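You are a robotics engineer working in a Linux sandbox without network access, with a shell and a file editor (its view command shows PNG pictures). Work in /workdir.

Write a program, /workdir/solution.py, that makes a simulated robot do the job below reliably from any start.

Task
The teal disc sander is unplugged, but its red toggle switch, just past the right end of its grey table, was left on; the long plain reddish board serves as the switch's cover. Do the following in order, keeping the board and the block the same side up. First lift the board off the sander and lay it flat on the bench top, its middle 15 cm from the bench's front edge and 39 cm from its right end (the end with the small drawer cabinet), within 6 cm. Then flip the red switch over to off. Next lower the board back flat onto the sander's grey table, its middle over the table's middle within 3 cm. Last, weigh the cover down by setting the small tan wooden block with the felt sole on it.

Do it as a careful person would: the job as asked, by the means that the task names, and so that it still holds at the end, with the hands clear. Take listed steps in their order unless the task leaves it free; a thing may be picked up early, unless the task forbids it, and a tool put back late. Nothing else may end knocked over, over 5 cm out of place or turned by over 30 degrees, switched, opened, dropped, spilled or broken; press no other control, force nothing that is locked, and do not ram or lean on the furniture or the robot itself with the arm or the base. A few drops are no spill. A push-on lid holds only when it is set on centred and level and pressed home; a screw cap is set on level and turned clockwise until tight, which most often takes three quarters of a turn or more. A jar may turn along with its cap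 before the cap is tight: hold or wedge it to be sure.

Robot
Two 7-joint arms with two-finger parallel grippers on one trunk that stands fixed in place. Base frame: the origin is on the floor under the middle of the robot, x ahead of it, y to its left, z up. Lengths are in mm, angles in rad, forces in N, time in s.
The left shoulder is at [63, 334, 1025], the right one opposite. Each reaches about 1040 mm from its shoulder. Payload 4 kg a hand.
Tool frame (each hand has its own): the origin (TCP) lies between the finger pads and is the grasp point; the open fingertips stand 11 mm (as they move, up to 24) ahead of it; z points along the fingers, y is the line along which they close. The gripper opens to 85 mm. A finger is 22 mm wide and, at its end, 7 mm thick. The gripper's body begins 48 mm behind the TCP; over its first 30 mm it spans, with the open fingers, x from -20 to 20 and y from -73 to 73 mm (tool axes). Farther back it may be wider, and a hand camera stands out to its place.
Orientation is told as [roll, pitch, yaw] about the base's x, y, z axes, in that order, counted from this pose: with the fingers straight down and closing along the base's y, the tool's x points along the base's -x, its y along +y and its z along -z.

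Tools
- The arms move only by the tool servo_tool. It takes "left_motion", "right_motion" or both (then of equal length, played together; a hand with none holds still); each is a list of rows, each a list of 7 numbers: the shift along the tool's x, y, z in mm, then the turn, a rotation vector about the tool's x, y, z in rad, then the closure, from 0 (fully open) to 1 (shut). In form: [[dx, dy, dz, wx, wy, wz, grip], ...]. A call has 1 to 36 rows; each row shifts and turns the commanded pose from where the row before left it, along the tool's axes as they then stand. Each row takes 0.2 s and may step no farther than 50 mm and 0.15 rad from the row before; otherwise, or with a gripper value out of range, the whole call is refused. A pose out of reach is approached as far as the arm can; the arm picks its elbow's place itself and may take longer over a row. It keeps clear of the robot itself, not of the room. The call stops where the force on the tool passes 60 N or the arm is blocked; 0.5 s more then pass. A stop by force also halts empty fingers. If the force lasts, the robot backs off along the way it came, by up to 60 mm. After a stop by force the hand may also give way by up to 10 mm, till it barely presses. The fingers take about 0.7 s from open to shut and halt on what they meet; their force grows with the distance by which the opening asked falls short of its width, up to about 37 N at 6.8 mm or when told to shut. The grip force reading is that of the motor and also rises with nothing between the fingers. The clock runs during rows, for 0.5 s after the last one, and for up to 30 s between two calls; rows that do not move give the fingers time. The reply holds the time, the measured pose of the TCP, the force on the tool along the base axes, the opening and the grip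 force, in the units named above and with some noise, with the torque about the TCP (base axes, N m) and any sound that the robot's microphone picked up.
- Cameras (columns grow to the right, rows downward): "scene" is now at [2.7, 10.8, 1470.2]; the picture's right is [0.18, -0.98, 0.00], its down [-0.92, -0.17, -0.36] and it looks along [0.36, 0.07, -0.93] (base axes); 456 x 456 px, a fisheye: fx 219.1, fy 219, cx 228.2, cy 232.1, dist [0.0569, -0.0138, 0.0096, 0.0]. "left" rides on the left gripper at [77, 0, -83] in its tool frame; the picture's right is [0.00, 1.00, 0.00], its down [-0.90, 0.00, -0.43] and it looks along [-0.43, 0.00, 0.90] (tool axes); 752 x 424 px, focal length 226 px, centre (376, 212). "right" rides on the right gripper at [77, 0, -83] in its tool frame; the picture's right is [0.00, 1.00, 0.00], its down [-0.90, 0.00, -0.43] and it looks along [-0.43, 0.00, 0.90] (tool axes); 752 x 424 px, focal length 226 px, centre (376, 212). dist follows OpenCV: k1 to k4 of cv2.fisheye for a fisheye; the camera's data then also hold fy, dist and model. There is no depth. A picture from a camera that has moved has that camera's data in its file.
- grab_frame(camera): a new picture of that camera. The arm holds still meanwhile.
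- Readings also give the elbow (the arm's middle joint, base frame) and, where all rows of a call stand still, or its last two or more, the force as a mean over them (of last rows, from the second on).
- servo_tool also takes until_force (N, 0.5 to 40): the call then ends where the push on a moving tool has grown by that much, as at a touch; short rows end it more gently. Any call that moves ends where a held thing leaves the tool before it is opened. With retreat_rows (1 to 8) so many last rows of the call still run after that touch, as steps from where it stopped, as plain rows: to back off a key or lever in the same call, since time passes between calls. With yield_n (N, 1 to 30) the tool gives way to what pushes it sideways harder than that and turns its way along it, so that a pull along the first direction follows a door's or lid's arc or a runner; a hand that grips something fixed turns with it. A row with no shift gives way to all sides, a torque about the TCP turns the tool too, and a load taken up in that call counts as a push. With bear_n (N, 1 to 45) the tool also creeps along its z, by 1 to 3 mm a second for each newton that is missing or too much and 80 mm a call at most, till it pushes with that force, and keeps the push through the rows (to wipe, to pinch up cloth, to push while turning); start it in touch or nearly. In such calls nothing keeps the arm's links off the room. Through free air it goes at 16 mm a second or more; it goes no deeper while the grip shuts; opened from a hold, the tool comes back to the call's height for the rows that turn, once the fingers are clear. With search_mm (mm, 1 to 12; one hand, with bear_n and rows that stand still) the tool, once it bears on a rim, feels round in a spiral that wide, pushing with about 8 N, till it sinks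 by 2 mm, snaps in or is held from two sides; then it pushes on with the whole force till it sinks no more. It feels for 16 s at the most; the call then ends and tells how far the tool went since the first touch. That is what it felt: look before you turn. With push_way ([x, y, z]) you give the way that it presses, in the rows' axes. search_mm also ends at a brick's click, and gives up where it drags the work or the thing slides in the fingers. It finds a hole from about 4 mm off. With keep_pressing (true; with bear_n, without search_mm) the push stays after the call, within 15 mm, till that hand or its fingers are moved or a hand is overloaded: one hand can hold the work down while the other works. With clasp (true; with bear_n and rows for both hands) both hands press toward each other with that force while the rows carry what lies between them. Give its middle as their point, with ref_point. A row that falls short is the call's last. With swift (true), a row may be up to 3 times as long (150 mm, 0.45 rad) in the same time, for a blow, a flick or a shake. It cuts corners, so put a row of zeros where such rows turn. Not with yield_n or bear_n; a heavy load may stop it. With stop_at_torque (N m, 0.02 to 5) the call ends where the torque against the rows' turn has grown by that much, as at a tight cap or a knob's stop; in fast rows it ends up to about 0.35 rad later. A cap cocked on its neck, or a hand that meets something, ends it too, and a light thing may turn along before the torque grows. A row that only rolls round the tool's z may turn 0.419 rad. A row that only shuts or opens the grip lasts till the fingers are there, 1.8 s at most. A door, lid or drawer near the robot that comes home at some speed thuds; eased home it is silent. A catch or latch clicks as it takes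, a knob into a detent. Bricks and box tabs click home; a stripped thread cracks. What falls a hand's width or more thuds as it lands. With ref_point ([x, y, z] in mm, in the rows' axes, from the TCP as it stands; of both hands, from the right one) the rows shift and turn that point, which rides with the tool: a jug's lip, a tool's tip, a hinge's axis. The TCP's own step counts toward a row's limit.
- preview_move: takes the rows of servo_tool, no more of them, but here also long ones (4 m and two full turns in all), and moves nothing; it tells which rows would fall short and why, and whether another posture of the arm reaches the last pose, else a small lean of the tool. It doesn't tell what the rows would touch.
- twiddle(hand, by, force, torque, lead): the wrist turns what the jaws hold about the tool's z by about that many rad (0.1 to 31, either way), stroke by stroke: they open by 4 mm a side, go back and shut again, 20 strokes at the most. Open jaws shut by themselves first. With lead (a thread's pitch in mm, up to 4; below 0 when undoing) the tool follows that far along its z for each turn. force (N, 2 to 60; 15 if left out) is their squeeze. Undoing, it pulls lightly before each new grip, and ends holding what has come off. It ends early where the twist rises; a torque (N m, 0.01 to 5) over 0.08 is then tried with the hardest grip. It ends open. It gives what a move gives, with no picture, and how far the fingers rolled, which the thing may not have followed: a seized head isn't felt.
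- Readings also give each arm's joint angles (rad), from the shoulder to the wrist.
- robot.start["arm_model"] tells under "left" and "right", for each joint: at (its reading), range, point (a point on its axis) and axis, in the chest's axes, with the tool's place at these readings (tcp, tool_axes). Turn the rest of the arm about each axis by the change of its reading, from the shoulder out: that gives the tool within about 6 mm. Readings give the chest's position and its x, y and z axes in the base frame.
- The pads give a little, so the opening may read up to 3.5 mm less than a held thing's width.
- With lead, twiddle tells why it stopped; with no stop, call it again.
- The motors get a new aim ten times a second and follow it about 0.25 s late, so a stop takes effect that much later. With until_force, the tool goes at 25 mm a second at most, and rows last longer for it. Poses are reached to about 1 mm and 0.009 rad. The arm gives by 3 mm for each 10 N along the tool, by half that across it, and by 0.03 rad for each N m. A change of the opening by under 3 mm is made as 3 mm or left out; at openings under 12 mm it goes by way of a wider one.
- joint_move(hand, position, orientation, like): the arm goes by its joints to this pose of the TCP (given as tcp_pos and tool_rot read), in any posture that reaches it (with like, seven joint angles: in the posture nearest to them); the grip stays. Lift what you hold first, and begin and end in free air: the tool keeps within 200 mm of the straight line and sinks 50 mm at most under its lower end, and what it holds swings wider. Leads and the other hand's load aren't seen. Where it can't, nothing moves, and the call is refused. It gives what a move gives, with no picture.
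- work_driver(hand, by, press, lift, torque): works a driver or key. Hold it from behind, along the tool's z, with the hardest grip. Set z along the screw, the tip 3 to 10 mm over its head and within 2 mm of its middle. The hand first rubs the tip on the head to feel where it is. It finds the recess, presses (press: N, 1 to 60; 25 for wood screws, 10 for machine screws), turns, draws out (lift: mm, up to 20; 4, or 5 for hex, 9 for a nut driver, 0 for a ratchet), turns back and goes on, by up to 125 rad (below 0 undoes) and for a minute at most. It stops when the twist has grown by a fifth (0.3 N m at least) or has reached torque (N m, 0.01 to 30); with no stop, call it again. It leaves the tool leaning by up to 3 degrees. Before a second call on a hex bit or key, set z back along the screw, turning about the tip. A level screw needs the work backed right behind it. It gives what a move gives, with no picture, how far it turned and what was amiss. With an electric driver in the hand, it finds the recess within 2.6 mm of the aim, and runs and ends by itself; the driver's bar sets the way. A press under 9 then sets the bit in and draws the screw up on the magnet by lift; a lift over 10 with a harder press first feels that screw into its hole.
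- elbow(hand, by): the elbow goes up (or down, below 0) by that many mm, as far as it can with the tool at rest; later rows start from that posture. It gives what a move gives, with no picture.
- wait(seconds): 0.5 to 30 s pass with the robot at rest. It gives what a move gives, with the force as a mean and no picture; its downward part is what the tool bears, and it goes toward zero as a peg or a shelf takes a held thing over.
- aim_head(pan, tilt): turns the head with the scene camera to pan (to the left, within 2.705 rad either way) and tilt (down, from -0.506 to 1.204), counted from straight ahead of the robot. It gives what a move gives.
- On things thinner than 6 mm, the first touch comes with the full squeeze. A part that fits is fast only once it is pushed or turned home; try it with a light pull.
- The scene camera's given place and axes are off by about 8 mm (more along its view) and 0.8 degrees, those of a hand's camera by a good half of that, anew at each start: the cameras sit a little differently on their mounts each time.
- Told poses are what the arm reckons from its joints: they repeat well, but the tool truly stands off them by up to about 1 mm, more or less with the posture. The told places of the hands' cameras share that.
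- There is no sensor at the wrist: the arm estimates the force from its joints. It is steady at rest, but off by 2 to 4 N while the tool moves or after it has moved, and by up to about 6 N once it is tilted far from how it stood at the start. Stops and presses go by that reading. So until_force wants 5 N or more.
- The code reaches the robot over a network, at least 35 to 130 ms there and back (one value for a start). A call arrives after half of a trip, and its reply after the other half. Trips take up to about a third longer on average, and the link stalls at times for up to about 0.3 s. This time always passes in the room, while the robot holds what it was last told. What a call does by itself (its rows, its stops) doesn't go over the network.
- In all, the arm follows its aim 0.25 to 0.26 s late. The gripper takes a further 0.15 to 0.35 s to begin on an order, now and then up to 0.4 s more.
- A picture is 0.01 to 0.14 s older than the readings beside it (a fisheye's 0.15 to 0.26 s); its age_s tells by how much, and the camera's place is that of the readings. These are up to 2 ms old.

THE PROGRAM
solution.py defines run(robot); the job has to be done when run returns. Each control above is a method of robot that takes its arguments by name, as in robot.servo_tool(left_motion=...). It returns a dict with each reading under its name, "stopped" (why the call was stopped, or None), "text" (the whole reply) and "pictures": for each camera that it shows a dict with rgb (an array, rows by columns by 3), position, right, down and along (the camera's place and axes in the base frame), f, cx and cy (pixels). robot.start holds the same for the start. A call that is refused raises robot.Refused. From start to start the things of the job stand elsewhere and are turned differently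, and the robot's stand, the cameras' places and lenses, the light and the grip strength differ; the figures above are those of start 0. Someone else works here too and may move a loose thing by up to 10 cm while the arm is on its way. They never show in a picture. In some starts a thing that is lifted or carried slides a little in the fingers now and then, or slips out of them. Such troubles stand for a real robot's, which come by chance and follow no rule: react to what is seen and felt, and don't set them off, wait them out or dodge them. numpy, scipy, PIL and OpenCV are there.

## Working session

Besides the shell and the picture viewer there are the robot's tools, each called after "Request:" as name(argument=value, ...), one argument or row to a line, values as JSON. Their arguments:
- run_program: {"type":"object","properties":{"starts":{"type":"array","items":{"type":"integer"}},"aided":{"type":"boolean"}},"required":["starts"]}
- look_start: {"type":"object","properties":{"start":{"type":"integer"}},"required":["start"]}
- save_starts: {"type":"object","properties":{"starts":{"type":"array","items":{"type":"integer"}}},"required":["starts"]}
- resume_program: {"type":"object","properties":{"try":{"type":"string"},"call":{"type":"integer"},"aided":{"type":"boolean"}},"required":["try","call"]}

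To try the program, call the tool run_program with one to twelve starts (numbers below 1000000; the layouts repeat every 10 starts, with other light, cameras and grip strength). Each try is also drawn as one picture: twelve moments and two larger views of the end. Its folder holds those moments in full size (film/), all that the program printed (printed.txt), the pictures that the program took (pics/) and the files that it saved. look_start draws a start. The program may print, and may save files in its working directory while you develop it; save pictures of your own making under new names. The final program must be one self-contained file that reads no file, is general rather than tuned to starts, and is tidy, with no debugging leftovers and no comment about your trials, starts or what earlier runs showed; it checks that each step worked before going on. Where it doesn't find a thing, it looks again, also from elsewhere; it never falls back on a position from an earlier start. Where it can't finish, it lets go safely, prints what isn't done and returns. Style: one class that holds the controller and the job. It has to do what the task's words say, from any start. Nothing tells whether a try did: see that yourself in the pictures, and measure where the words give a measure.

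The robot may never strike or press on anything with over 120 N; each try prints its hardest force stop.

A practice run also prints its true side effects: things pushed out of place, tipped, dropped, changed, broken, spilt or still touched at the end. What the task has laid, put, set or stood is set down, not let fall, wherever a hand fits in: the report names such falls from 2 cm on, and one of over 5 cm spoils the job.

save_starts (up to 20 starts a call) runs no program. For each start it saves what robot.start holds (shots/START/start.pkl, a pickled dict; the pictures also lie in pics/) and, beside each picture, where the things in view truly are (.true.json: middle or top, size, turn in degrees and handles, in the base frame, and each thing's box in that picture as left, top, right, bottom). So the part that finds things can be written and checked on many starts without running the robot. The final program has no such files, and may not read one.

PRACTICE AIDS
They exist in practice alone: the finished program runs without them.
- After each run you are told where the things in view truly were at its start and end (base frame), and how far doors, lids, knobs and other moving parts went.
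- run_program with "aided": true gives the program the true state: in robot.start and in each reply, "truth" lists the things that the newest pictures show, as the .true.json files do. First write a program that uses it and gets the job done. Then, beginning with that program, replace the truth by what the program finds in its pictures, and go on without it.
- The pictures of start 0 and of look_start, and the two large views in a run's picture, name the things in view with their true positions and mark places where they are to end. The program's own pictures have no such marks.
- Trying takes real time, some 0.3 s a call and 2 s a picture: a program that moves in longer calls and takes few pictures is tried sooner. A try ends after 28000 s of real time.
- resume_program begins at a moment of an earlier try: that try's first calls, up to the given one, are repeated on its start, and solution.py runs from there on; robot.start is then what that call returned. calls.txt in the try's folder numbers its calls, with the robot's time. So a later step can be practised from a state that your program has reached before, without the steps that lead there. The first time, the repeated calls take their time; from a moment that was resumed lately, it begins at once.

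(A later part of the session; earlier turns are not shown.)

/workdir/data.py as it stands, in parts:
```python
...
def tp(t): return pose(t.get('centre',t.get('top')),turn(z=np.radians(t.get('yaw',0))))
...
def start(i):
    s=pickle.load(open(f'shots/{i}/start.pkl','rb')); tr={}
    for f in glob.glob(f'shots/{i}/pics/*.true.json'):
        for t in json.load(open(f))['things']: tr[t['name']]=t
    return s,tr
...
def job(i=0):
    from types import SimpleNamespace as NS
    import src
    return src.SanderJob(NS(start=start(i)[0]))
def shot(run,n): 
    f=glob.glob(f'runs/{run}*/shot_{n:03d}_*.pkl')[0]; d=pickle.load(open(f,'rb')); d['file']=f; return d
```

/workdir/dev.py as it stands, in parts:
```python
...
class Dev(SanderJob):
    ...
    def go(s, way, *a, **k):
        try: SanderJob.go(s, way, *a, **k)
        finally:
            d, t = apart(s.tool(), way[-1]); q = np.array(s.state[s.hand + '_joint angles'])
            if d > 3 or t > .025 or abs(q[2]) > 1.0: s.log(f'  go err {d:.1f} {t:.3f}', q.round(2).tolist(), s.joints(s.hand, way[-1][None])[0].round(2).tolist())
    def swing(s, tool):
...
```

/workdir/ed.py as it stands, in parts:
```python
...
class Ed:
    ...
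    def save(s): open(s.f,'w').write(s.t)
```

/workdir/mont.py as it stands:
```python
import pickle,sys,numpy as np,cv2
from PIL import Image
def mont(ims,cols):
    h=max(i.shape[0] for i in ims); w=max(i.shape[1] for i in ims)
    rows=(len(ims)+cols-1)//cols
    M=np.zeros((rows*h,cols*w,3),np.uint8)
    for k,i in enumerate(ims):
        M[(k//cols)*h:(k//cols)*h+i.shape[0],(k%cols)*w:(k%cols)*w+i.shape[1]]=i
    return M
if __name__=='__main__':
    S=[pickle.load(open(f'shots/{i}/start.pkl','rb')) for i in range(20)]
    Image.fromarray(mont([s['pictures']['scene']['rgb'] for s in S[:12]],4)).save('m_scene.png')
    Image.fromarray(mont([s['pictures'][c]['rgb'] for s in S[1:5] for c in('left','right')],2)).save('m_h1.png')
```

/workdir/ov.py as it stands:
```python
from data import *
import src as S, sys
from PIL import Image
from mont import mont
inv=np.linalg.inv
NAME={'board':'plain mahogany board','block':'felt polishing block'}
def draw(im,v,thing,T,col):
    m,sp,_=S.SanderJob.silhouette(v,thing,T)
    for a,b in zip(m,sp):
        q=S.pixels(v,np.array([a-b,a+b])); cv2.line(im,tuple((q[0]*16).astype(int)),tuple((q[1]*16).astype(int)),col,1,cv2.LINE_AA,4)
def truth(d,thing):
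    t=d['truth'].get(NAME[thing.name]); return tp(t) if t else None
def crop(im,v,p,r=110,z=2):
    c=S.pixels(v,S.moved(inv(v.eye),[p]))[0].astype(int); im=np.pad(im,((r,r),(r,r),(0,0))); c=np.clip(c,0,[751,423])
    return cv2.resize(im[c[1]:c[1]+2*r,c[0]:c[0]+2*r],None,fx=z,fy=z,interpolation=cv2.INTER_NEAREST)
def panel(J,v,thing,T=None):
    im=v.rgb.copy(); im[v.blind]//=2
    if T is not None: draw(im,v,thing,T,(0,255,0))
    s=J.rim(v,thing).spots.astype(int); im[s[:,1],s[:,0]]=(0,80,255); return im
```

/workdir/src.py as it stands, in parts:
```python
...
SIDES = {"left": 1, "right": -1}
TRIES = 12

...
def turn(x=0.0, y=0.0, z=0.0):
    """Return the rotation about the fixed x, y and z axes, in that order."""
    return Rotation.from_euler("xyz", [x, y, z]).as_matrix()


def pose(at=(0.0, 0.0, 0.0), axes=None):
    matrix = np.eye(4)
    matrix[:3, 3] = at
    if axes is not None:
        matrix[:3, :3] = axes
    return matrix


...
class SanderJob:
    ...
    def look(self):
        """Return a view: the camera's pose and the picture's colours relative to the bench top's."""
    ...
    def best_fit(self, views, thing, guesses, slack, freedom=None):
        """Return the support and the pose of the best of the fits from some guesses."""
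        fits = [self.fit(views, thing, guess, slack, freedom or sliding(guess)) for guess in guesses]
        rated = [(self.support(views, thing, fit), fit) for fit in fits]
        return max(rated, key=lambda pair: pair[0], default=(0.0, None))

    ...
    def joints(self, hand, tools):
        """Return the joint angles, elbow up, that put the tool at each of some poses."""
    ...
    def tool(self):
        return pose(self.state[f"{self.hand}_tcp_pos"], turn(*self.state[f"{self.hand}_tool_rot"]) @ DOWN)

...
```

View /workdir/v.png

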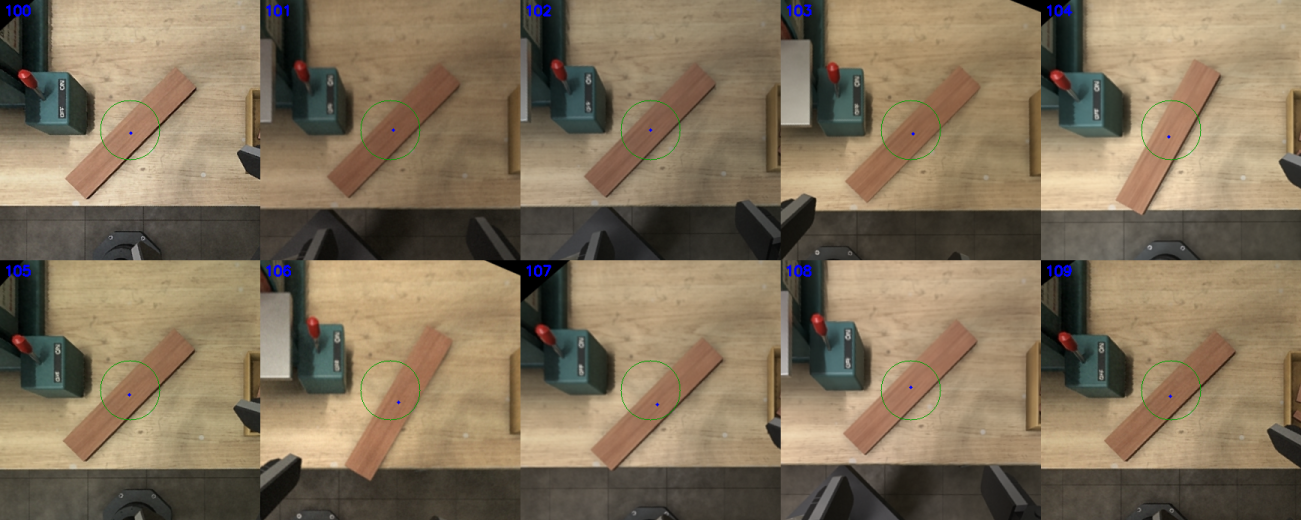

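```bash
cd /workdir && sed -n 88,125p runs/014_start101/calls.txt | tr '\n' ';'; ls runs/014_start101/film runs/014_start101/pics | grep -v json | tr '\n' ' '
```

```text
88 203.3 s servo_tool;89 204.2 s servo_tool;90 205.2 s servo_tool;91 213.9 s joint_move;92 214.9 s servo_tool;93 214.9 s grab_frame;94 216.3 s servo_tool;95 227.7 s joint_move;96 229.0 s servo_tool;97 229.1 s grab_frame;98 230.9 s joint_move;99 231.0 s grab_frame;100 231.9 s servo_tool;101 244.4 s joint_move;102 245.3 s servo_tool;103 245.4 s grab_frame;104 257.1 s joint_move;105 257.2 s grab_frame;106 258.2 s servo_tool;107 270.6 s joint_move;108 271.6 s servo_tool;109 271.6 s grab_frame;110 284.4 s servo_tool;111 296.8 s joint_move;112 297.8 s servo_tool;113 297.8 s grab_frame;114 298.8 s servo_tool;115 311.2 s joint_move;116 312.2 s servo_tool;117 312.2 s grab_frame;118 325.0 s servo_tool;119 337.4 s joint_move;120 338.4 s servo_tool;121 338.4 s grab_frame;122 339.4 s servo_tool;123 351.8 s joint_move;124 352.8 s servo_tool;125 352.8 s grab_frame;runs/014_start101/film: 00_0s.png 01_31s.png 02_54s.png 03_89s.png 04_123s.png 05_160s.png 06_191s.png 07_244s.png 08_337s.png 09_447s.png 10_529s.png 11_661s.png  runs/014_start101/pics: 000_left.png 000_right.png 000_scene.png 003_left.png 007_right.png 011_right.png 014_right.png 017_right.png 019_right.png 022_right.png 024_right.png 027_right.png 032_right.png 037_right.png 040_right.png 045_right.png 048_right.png 050_right.png 052_right.png 063_right.png 068_right.png 073_right.png 087_right.png 090_right.png 096_right.png 101_right.png 104_right.png 108_right.png 117_right.png 122_right.png 124_right.png 129_right.png 131_right.png 136_right.png 141_right.png 146_right.png 151_right.png 155_right.png 160_right.png 165_right.png 170_right.png 174_right.png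 179_right.png 184_right.png 189_right.png 193_right.png 198_right.png 203_right.png 207_right.png 212_right.png 216_right.png 221_right.png 
```

View /workdir/runs/014_start101/film.png

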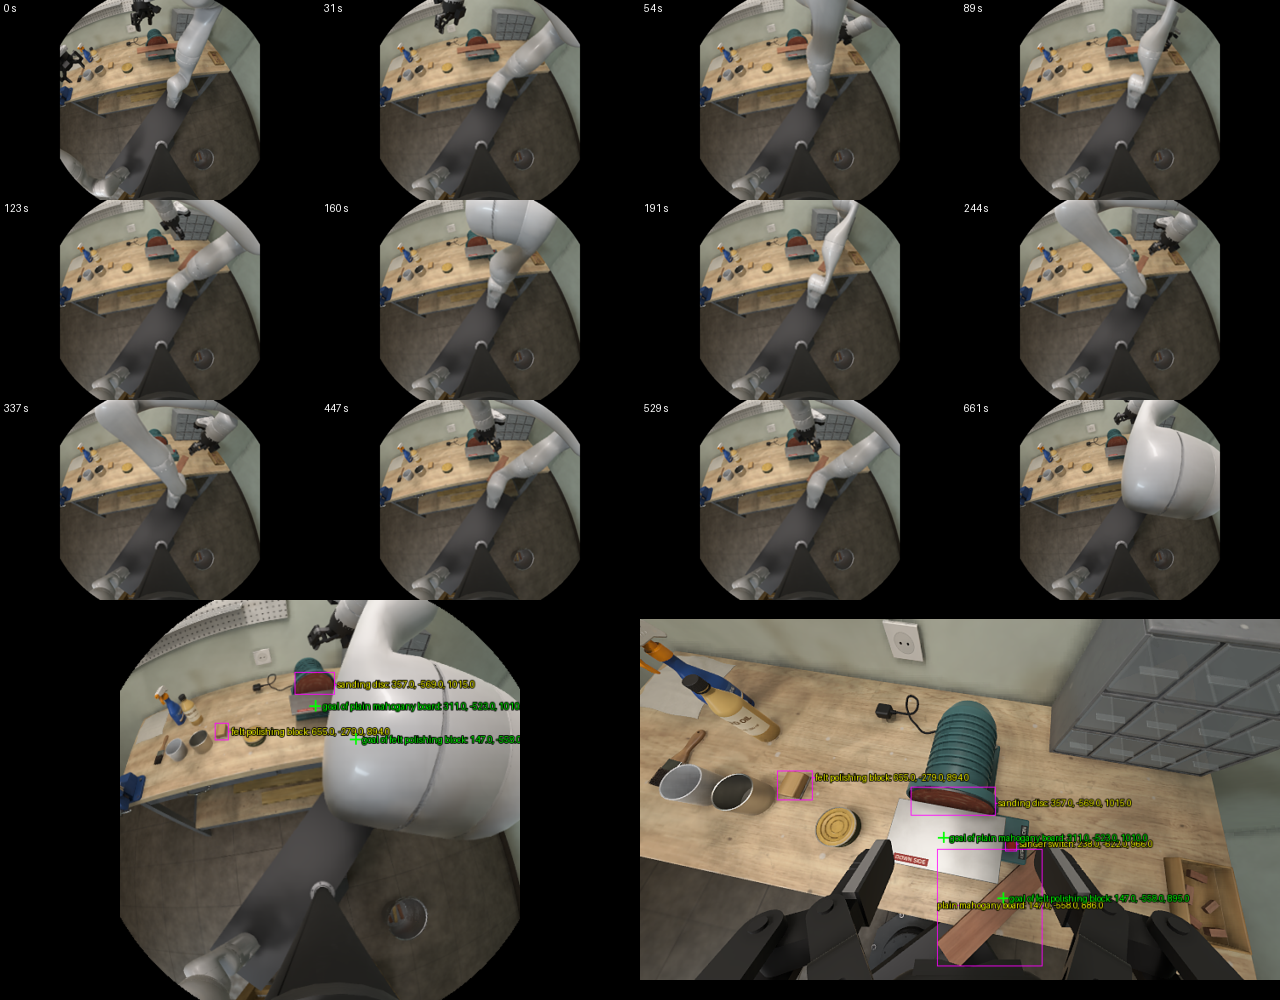

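```bash
cd /workdir && sed -n 72,90p runs/014_start101/calls.txt | tr '\n' ';'; python3 - <<'EOF'
from ov import *
J=job(1); T=tp(start(1)[1]['sander table']); ims=[]
for n in (101,104,108,117):
    p=json.load(open(f'runs/014_start101/pics/{n}_right.json')); eye=pose(p['position'],np.c_[p['right'],p['down'],p['along']]); tool=eye@inv(S.MOUNT)
    print(n,(inv(T)@tool)[:3,3].round(),tool[:3,3].round(),J.joints('right',tool[None]).round(2)); ims.append(np.array(Image.open(f'runs/014_start101/pics/{n}_right.png').convert('RGB')))
Image.fromarray(np.vstack([np.hstack(ims[:2]),np.hstack(ims[2:])])).save('v.png'); print(J.arms['right'].limits)
EOF
sed -i 's/if d > 3 or t > .025 or abs(q\[2\]) > 1.0: /if d > 3 or t > .025 or abs(q[2]) > 0.6: /' dev.py; sed 's/^TRIES = 12/TRIES = 3/' src.py | cat - dev.py > solution.py
```

```text
72 168.7 s servo_tool;73 180.4 s joint_move;74 181.6 s servo_tool;75 181.6 s grab_frame;76 183.2 s servo_tool;77 189.1 s joint_move;78 190.9 s servo_tool;79 190.9 s grab_frame;80 191.7 s servo_tool;81 193.5 s servo_tool;82 193.5 s grab_frame;83 195.6 s servo_tool;84 196.6 s servo_tool;85 198.3 s servo_tool;86 198.4 s grab_frame;87 200.9 s servo_tool;88 203.3 s servo_tool;89 204.2 s servo_tool;90 205.2 s servo_tool;101 [  72. -337.  -72.] [ 124. -813.  938.] [[-1.44  0.51  0.    1.54  0.    1.09 -0.12]]
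104 [  70. -336. -109.] [ 123. -810.  901.] [[-1.44  0.56  0.    1.59 -0.    1.   -0.12]]
108 [  71. -337.   47.] [ 123. -812. 1057.] [[-1.44  0.43  0.    1.27 -0.    1.44 -0.12]]
117 [-81. -89. 139.] [ 191. -528. 1149.] [[-1.81 -0.24  0.    1.92 -0.6   1.65  1.86]]
[[-3.05433  1.2    ]
 [-2.19911  2.19911]
 [-3.05433  3.05433]
 [ 0.2      2.53073]
 [-3.05433  3.05433]
 [ 0.2      2.04204]
 [-3.05433  3.05433]]
```

View /workdir/v.png

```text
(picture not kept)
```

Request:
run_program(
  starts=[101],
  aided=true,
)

```text
start 101: the program ran to its end; ended at 428 s after 166 calls; force stops 0; side effects: none; picture: runs/015_start101/film.png
truly, at the start (base frame, mm): plain mahogany board middle [326.0, -544.0, 1016.0], turned -45.0 degrees; side bench top top [472.0, -571.0, 880.0], turned -135.0 degrees; sander table top [311.0, -523.0, 1010.0], turned -45.0 degrees; felt polishing block middle [655.0, -279.0, 894.0], turned 134.0 degrees; sanding disc middle [357.0, -569.0, 1015.0], turned to 0.0 degrees (shut 0.0, open 360.0); wax tin middle [489.0, -331.0, 895.0], turned -135.0 degrees; oil pot middle [680.0, -182.0, 910.0], turned -45.0 degrees; mixing cup middle [772.0, -91.0, 910.0], turned -45.0 degrees
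truly, at the end (base frame, mm): plain mahogany board middle [308.0, -524.0, 1016.0], turned -45.0 degrees; sander table top [311.0, -523.0, 1010.0], turned -45.0 degrees; felt polishing block middle [308.0, -524.0, 1036.0], turned 67.0 degrees; sanding disc middle [357.0, -569.0, 1015.0], turned to 0.0 degrees (shut 0.0, open 360.0)
truly, parts that move: sanding disc turns from 0 (shut) to 360 (open) degrees: 0 at the start, 0 to 0 on the way, 0 at the end; right side bench drawer slides from 0 (shut) to 385 (open) mm: 0 at the start, 0 to 0 on the way, 0 at the end; sander switch turns from -24 (shut) to 24 (open) degrees: 24 at the start, -24 to 24 on the way, -24 at the end; top left small parts cabinet drawer slides from 0 (shut) to 125 (open) mm: 0 at the start, 0 to 0 on the way, 0 at the end; middle left small parts cabinet drawer slides from 0 (shut) to 125 (open) mm: 0 at the start, 0 to 0 on the way, 0 at the end; top second small parts cabinet drawer slides from 0 (shut) to 125 (open) mm: 0 at the start, 0 to 0 on the way, 0 at the end; bottom left small parts cabinet drawer slides from 0 (shut) to 125 (open) mm: 0 at the start, 0 to 0 on the way, 0 at the end; bottom second small parts cabinet drawer slides from 0 (shut) to 125 (open) mm: 0 at the start, 0 to 0 on the way, 0 at the end
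The job is done.
```

```bash
cd /workdir && cut -c1-190 runs/015_start101/log.txt
```

```text
   40 calib right False [0. 0. 0.] [0.0, 0.0, 0.0] 880.0
   64 calib right True [-2.1 -1.5  3.7] [0.32, -0.24, 0.07] 879.1
   75 survey True [ 310.9 -523.5 1009.1] -44.94 corner (-160.7,-651.4,-130.0 y0.2 t0.0)
   94 #13 find board (28.2,-3.1,6.0 y179.8 t0.0) 0.99 0.3s
   94 plan right c2.68 grip [  0.  118.   14.7] cam [-0.0, 1.0, 0.0] stops 5 (-12.0,-260.9,-124.0 y-134.8 t0.0) 1.9s
  145 #21 find board (-10.0,-263.6,-124.0 y45.8 t0.0) 1.00 0.3s
  155 #22 knob [  46.5 -120.8  -38. ]
  170   servo  ['heard: click'] F [0.2, 0.9, -1.6] w 0.0 (38.5,-130.5,-23.7 y-9
  182 #23 knob [  16.6 -120.6  -38. ]
  201 #25 find board (-10.2,-263.6,-124.0 y45.8 t0.0) 1.00 0.3s
  201 plan right c2.88 grip [   0.  -108.    14.7] cam [-0.0, -1.0, 0.0] stops 4 (-2.0,0.0,6.0 y-0.0 t0.0) 0.6s
  254 #31 find board (0.2,-1.5,6.0 y-179.9 t0.0) 1.00 0.3s
  282 #33 find board (0.1,-1.3,6.0 y-179.9 t0.0) 1.00 0.3s
  309 #35 find block (74.2,418.2,-116.0 y178.3 t0.0) 0.95 0.5s
  322 #37 find block (74.1,419.2,-116.0 y174.3 t0.0) 0.91 0.3s
  322 plan right c2.13 grip [ 0.   3.  11.3] cam [0.0, 0.97, -0.26] stops 5 (0.1,-1.3,26.0 y112.6 t0.0) 1.4s
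  339  #38 look_again block 0.94 [1.3 0.2 0. ] [0.  0.  3.3]
  390 #42 find board (0.1,-1.7,6.0 y-179.9 t0.0) 0.88 0.3s
  419 #44 find block (0.1,-2.0,26.0 y111.4 t0.0) 0.99 0.5s
The job is done.
```

```bash
cd /workdir && cat > solution.py <<'EOF'
def run(robot):
    s=robot.start
    print({k:v for k,v in s.items() if k.startswith('right') or k in('stopped','clock')}); print(s['text'][:500])
    robot.grab_frame(camera='right'); robot.aim_head(pan=-1.0,tilt=1.2); robot.grab_frame(camera='scene')
EOF
```

```text
(no output)
```

Request:
resume_program(
  try="014_start101",
  call=87,
  aided=true,
)

```text
start 101: the program ran to its end; ended at 202 s after 3 calls; force stops 0; side effects: stock is still touched; stock doesn't lie flat; picture: runs/016_start101/film.png
truly, at the start (base frame, mm): plain mahogany board middle [326.0, -544.0, 1016.0], turned -45.0 degrees; side bench top top [472.0, -571.0, 880.0], turned -135.0 degrees; sander table top [311.0, -523.0, 1010.0], turned -45.0 degrees; felt polishing block middle [655.0, -279.0, 894.0], turned 134.0 degrees; sanding disc middle [357.0, -569.0, 1015.0], turned to 0.0 degrees (shut 0.0, open 360.0); wax tin middle [489.0, -331.0, 895.0], turned -135.0 degrees; oil pot middle [680.0, -182.0, 910.0], turned -45.0 degrees; mixing cup middle [772.0, -91.0, 910.0], turned -45.0 degrees
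truly, at the end (base frame, mm): plain mahogany board middle [173.0, -545.0, 1014.0], turned -18.0 degrees; side bench top top [472.0, -571.0, 880.0], turned -135.0 degrees; sander table top [311.0, -523.0, 1010.0], turned -45.0 degrees; felt polishing block middle [655.0, -279.0, 894.0], turned 134.0 degrees; sanding disc middle [357.0, -569.0, 1015.0], turned to 0.0 degrees (shut 0.0, open 360.0); right side bench drawer middle [202.0, -667.0, 758.0], slid to 0.0 (shut 0.0, open 385.0); offcut tray middle [-88.0, -902.0, 897.0], turned -45.0 degrees; wood offcut middle [-56.0, -940.0, 889.0], turned -149.0 degrees; middle left small parts cabinet drawer middle [380.0, -980.0, 1017.0], slid to 0.0 (shut 0.0, open 125.0); top left small parts cabinet drawer middle [380.0, -980.0, 1114.0], slid to 0.0 (shut 0.0, open 125.0); bottom left small parts cabinet drawer middle [380.0, -980.0, 920.0], slid to 0.0 (shut 0.0, open 125.0); top second small parts cabinet drawer middle [311.0, -1048.0, 1114.0], slid to 0.0 (shut 0.0, open 125.0)
truly, parts that move: sanding disc turns from 0 (shut) to 360 (open) degrees: 0 at the start, 0 to 0 on the way, 0 at the end; right side bench drawer slides from 0 (shut) to 385 (open) mm: 0 at the start, 0 to 0 on the way, 0 at the end; top left small parts cabinet drawer slides from 0 (shut) to 125 (open) mm: 0 at the start, 0 to 0 on the way, 0 at the end; middle left small parts cabinet drawer slides from 0 (shut) to 125 (open) mm: 0 at the start, 0 to 0 on the way, 0 at the end; top second small parts cabinet drawer slides from 0 (shut) to 125 (open) mm: 0 at the start, 0 to 0 on the way, 0 at the end; bottom left small parts cabinet drawer slides from 0 (shut) to 125 (open) mm: 0 at the start, 0 to 0 on the way, 0 at the end; bottom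 second small parts cabinet drawer slides from 0 (shut) to 125 (open) mm: 0 at the start, 0 to 0 on the way, 0 at the end
{'stopped': 'stopped in row 10 (right hand): the arm was blocked; the commanded pose is now the measured one', 'clock': 200.9, 'right_tcp_pos': [154.7, -652.1, 1063.3], 'right_tool_rot': [0.159, 0.04, 1.043], 'right_wrist_force': [-6.3, 2.8, -4.3], 'right_moment': [0.52, 0.22, 0.82], 'right_grip_width': 68.4, 'right_grip_force': 37.2, 'right_joint angles': [-1.121, 0.141, 0.059, 1.663, 0.12, 1.443, -0.942], 'right_elbow': [80.9, -386.0, 1441.1], "right joints allow a turn about the tool's z of": [2.094, -4.014]}
clock: 200.9
left_tcp_pos: [263.3, 524.9, 1236.9]
left_tool_rot: [0.005, 0.745, -2.538]
left_wrist_force: [0.2, -1.4, 0.3]
left_moment: [0.41, -0.07, -0.11]
left_grip_width: 85.1
left_grip_force: 0.1
left_joint angles: [-1.175, -0.553, 0.009, 1.862, -0.408, 1.208, 0.606]
left_elbow: [-29.9, 128.0, 1383.1]
right_tcp_pos: [154.7, -652.1, 1063.3]
right_tool_rot: [0.159, 0.04, 1.043]
right_wrist_force: [-6.3, 2.8, -4.3]
right_moment: [0.52, 0.22, 0.82]
right_grip_width: 68.4
right_grip_force: 37.2
r
```

```bash
cd /workdir && cat > solution.py <<'EOF'
def run(robot):
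    s=robot.start
    for k in range(4):
        r=robot.grab_frame(camera='right')
        print(r['clock'],r['right_tcp_pos'],r['right_tool_rot'],r['right_grip_width'],r['right_moment'],[t for t in r['truth'] if 'mahog' in t['name']])
        robot.wait(seconds=1)
EOF
python3 - <<'EOF'
from ov import *
from types import SimpleNamespace as NS
J=job(1); T=tp(start(1)[1]['sander table']); J.sander=T; J.hand='right'; J.mount_error={'right':shot('015_start101',25)['mem']['mount_error']['right']}
J.bench_tint=shot('015_start101',25)['mem']['bench_tint']
for n,w in ((104,85),(108,60)):
    p=json.load(open(f'runs/014_start101/pics/{n}_right.json')); p['rgb']=np.array(Image.open(f'runs/014_start101/pics/{n}_right.png').convert('RGB'))
    tool=pose(p['position'],np.c_[p['right'],p['down'],p['along']])@inv(S.MOUNT); J.state={'right_grip_width':w}; J.robot=NS(grab_frame=lambda camera:dict(pictures={camera:p})); v=J.look()
    held=pose((0,-108,14.7),turn(z=np.pi/2)@S.DOWN)
    for held in (pose((0,-108,14.7),turn(z=y)@S.DOWN) for y in (np.pi/2,-np.pi/2)):
        E=tool@inv(held); s,F=J.best_fit([v],S.BOARD,[E],10,(15,15,8,.15,0,0)); D=inv(E)@F; print(n,round(s,2),D[:3,3].round(1),np.degrees(Rot.from_matrix(D[:3,:3]).as_rotvec()).round(1))
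EOF
```

```text
104 1.0 [-1.4  2.1 -4.2] [-1.3 -0.  -0. ]
104 0.52 [  1.4 -37.5  -0.4] [ 1. -0. -0.]
108 0.94 [ -0.1   0.2 -12.3] [-4.7  0.   0. ]
108 0.43 [  0.1 -41.5   1.9] [4.4 0.  0. ]
```

Request:
resume_program(
  try="014_start101",
  call=85,
  aided=true,
)

```text
start 101: the program crashed; ended at 198 s after 1 calls; force stops 0; side effects: stock is still touched; picture: runs/017_start101/film.png
truly, at the start (base frame, mm): plain mahogany board middle [326.0, -544.0, 1016.0], turned -45.0 degrees; side bench top top [472.0, -571.0, 880.0], turned -135.0 degrees; sander table top [311.0, -523.0, 1010.0], turned -45.0 degrees; felt polishing block middle [655.0, -279.0, 894.0], turned 134.0 degrees; sanding disc middle [357.0, -569.0, 1015.0], turned to 0.0 degrees (shut 0.0, open 360.0); wax tin middle [489.0, -331.0, 895.0], turned -135.0 degrees; oil pot middle [680.0, -182.0, 910.0], turned -45.0 degrees; mixing cup middle [772.0, -91.0, 910.0], turned -45.0 degrees
truly, at the end (base frame, mm): plain mahogany board middle [121.0, -705.0, 1032.0], turned 1.0 degrees; side bench top top [472.0, -571.0, 880.0], turned -135.0 degrees; sander table top [311.0, -523.0, 1010.0], turned -45.0 degrees; felt polishing block middle [655.0, -279.0, 894.0], turned 134.0 degrees; wood offcut middle [-69.0, -893.0, 889.0], turned -60.0 degrees; wood offcut middle [-56.0, -940.0, 889.0], turned -149.0 degrees; wood offcut middle [-101.0, -855.0, 891.0], turned -167.0 degrees; offcut tray middle [-88.0, -902.0, 897.0], turned -45.0 degrees; wood offcut middle [-110.0, -911.0, 889.0], turned -94.0 degrees; middle second small parts cabinet drawer middle [311.0, -1048.0, 1017.0], slid to 0.0 (shut 0.0, open 125.0); top second small parts cabinet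 drawer middle [311.0, -1048.0, 1114.0], slid to 0.0 (shut 0.0, open 125.0); middle left small parts cabinet drawer middle [380.0, -980.0, 1017.0], slid to 0.0 (shut 0.0, open 125.0); top left small parts cabinet drawer middle [380.0, -980.0, 1114.0], slid to 0.0 (shut 0.0, open 125.0); wood offcut middle [-141.0, -877.0, 891.0], turned -127.0 degrees; top third small parts cabinet drawer middle [242.0, -1117.0, 1114.0], slid to 0.0 (shut 0.0, open 125.0); bottom left small parts cabinet drawer middle [380.0, -980.0, 920.0], slid to 0.0 (shut 0.0, open 125.0)
truly, parts that move: sanding disc turns from 0 (shut) to 360 (open) degrees: 0 at the start, 0 to 0 on the way, 0 at the end; right side bench drawer slides from 0 (shut) to 385 (open) mm: 0 at the start, 0 to 0 on the way, 0 at the end; top left small parts cabinet drawer slides from 0 (shut) to 125 (open) mm: 0 at the start, 0 to 0 on the way, 0 at the end; middle left small parts cabinet drawer slides from 0 (shut) to 125 (open) mm: 0 at the start, 0 to 0 on the way, 0 at the end; top second small parts cabinet drawer slides from 0 (shut) to 125 (open) mm: 0 at the start, 0 to 0 on the way, 0 at the end; bottom left small parts cabinet drawer slides from 0 (shut) to 125 (open) mm: 0 at the start, 0 to 0 on the way, 0 at the end; bottom second small parts cabinet drawer slides from 0 (shut) to 125 (open) mm: 0 at the start, 0 to 0 on the way, 0 at the end; middle second small parts cabinet drawer slides from 0 (shut) to 125 (open) mm: 0 at the start, 0 to 0 on the way, 0 at the end
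Traceback (most recent call last):
  File "solution.py", line 5, in run
    print(r['clock'],r['right_tcp_pos'],r['right_tool_rot'],r['right_grip_width'],r['right_moment'],[t for t in r['truth'] if 'mahog' in t['name']])
          ~^^^^^^^^^
KeyError: 'clock'
```

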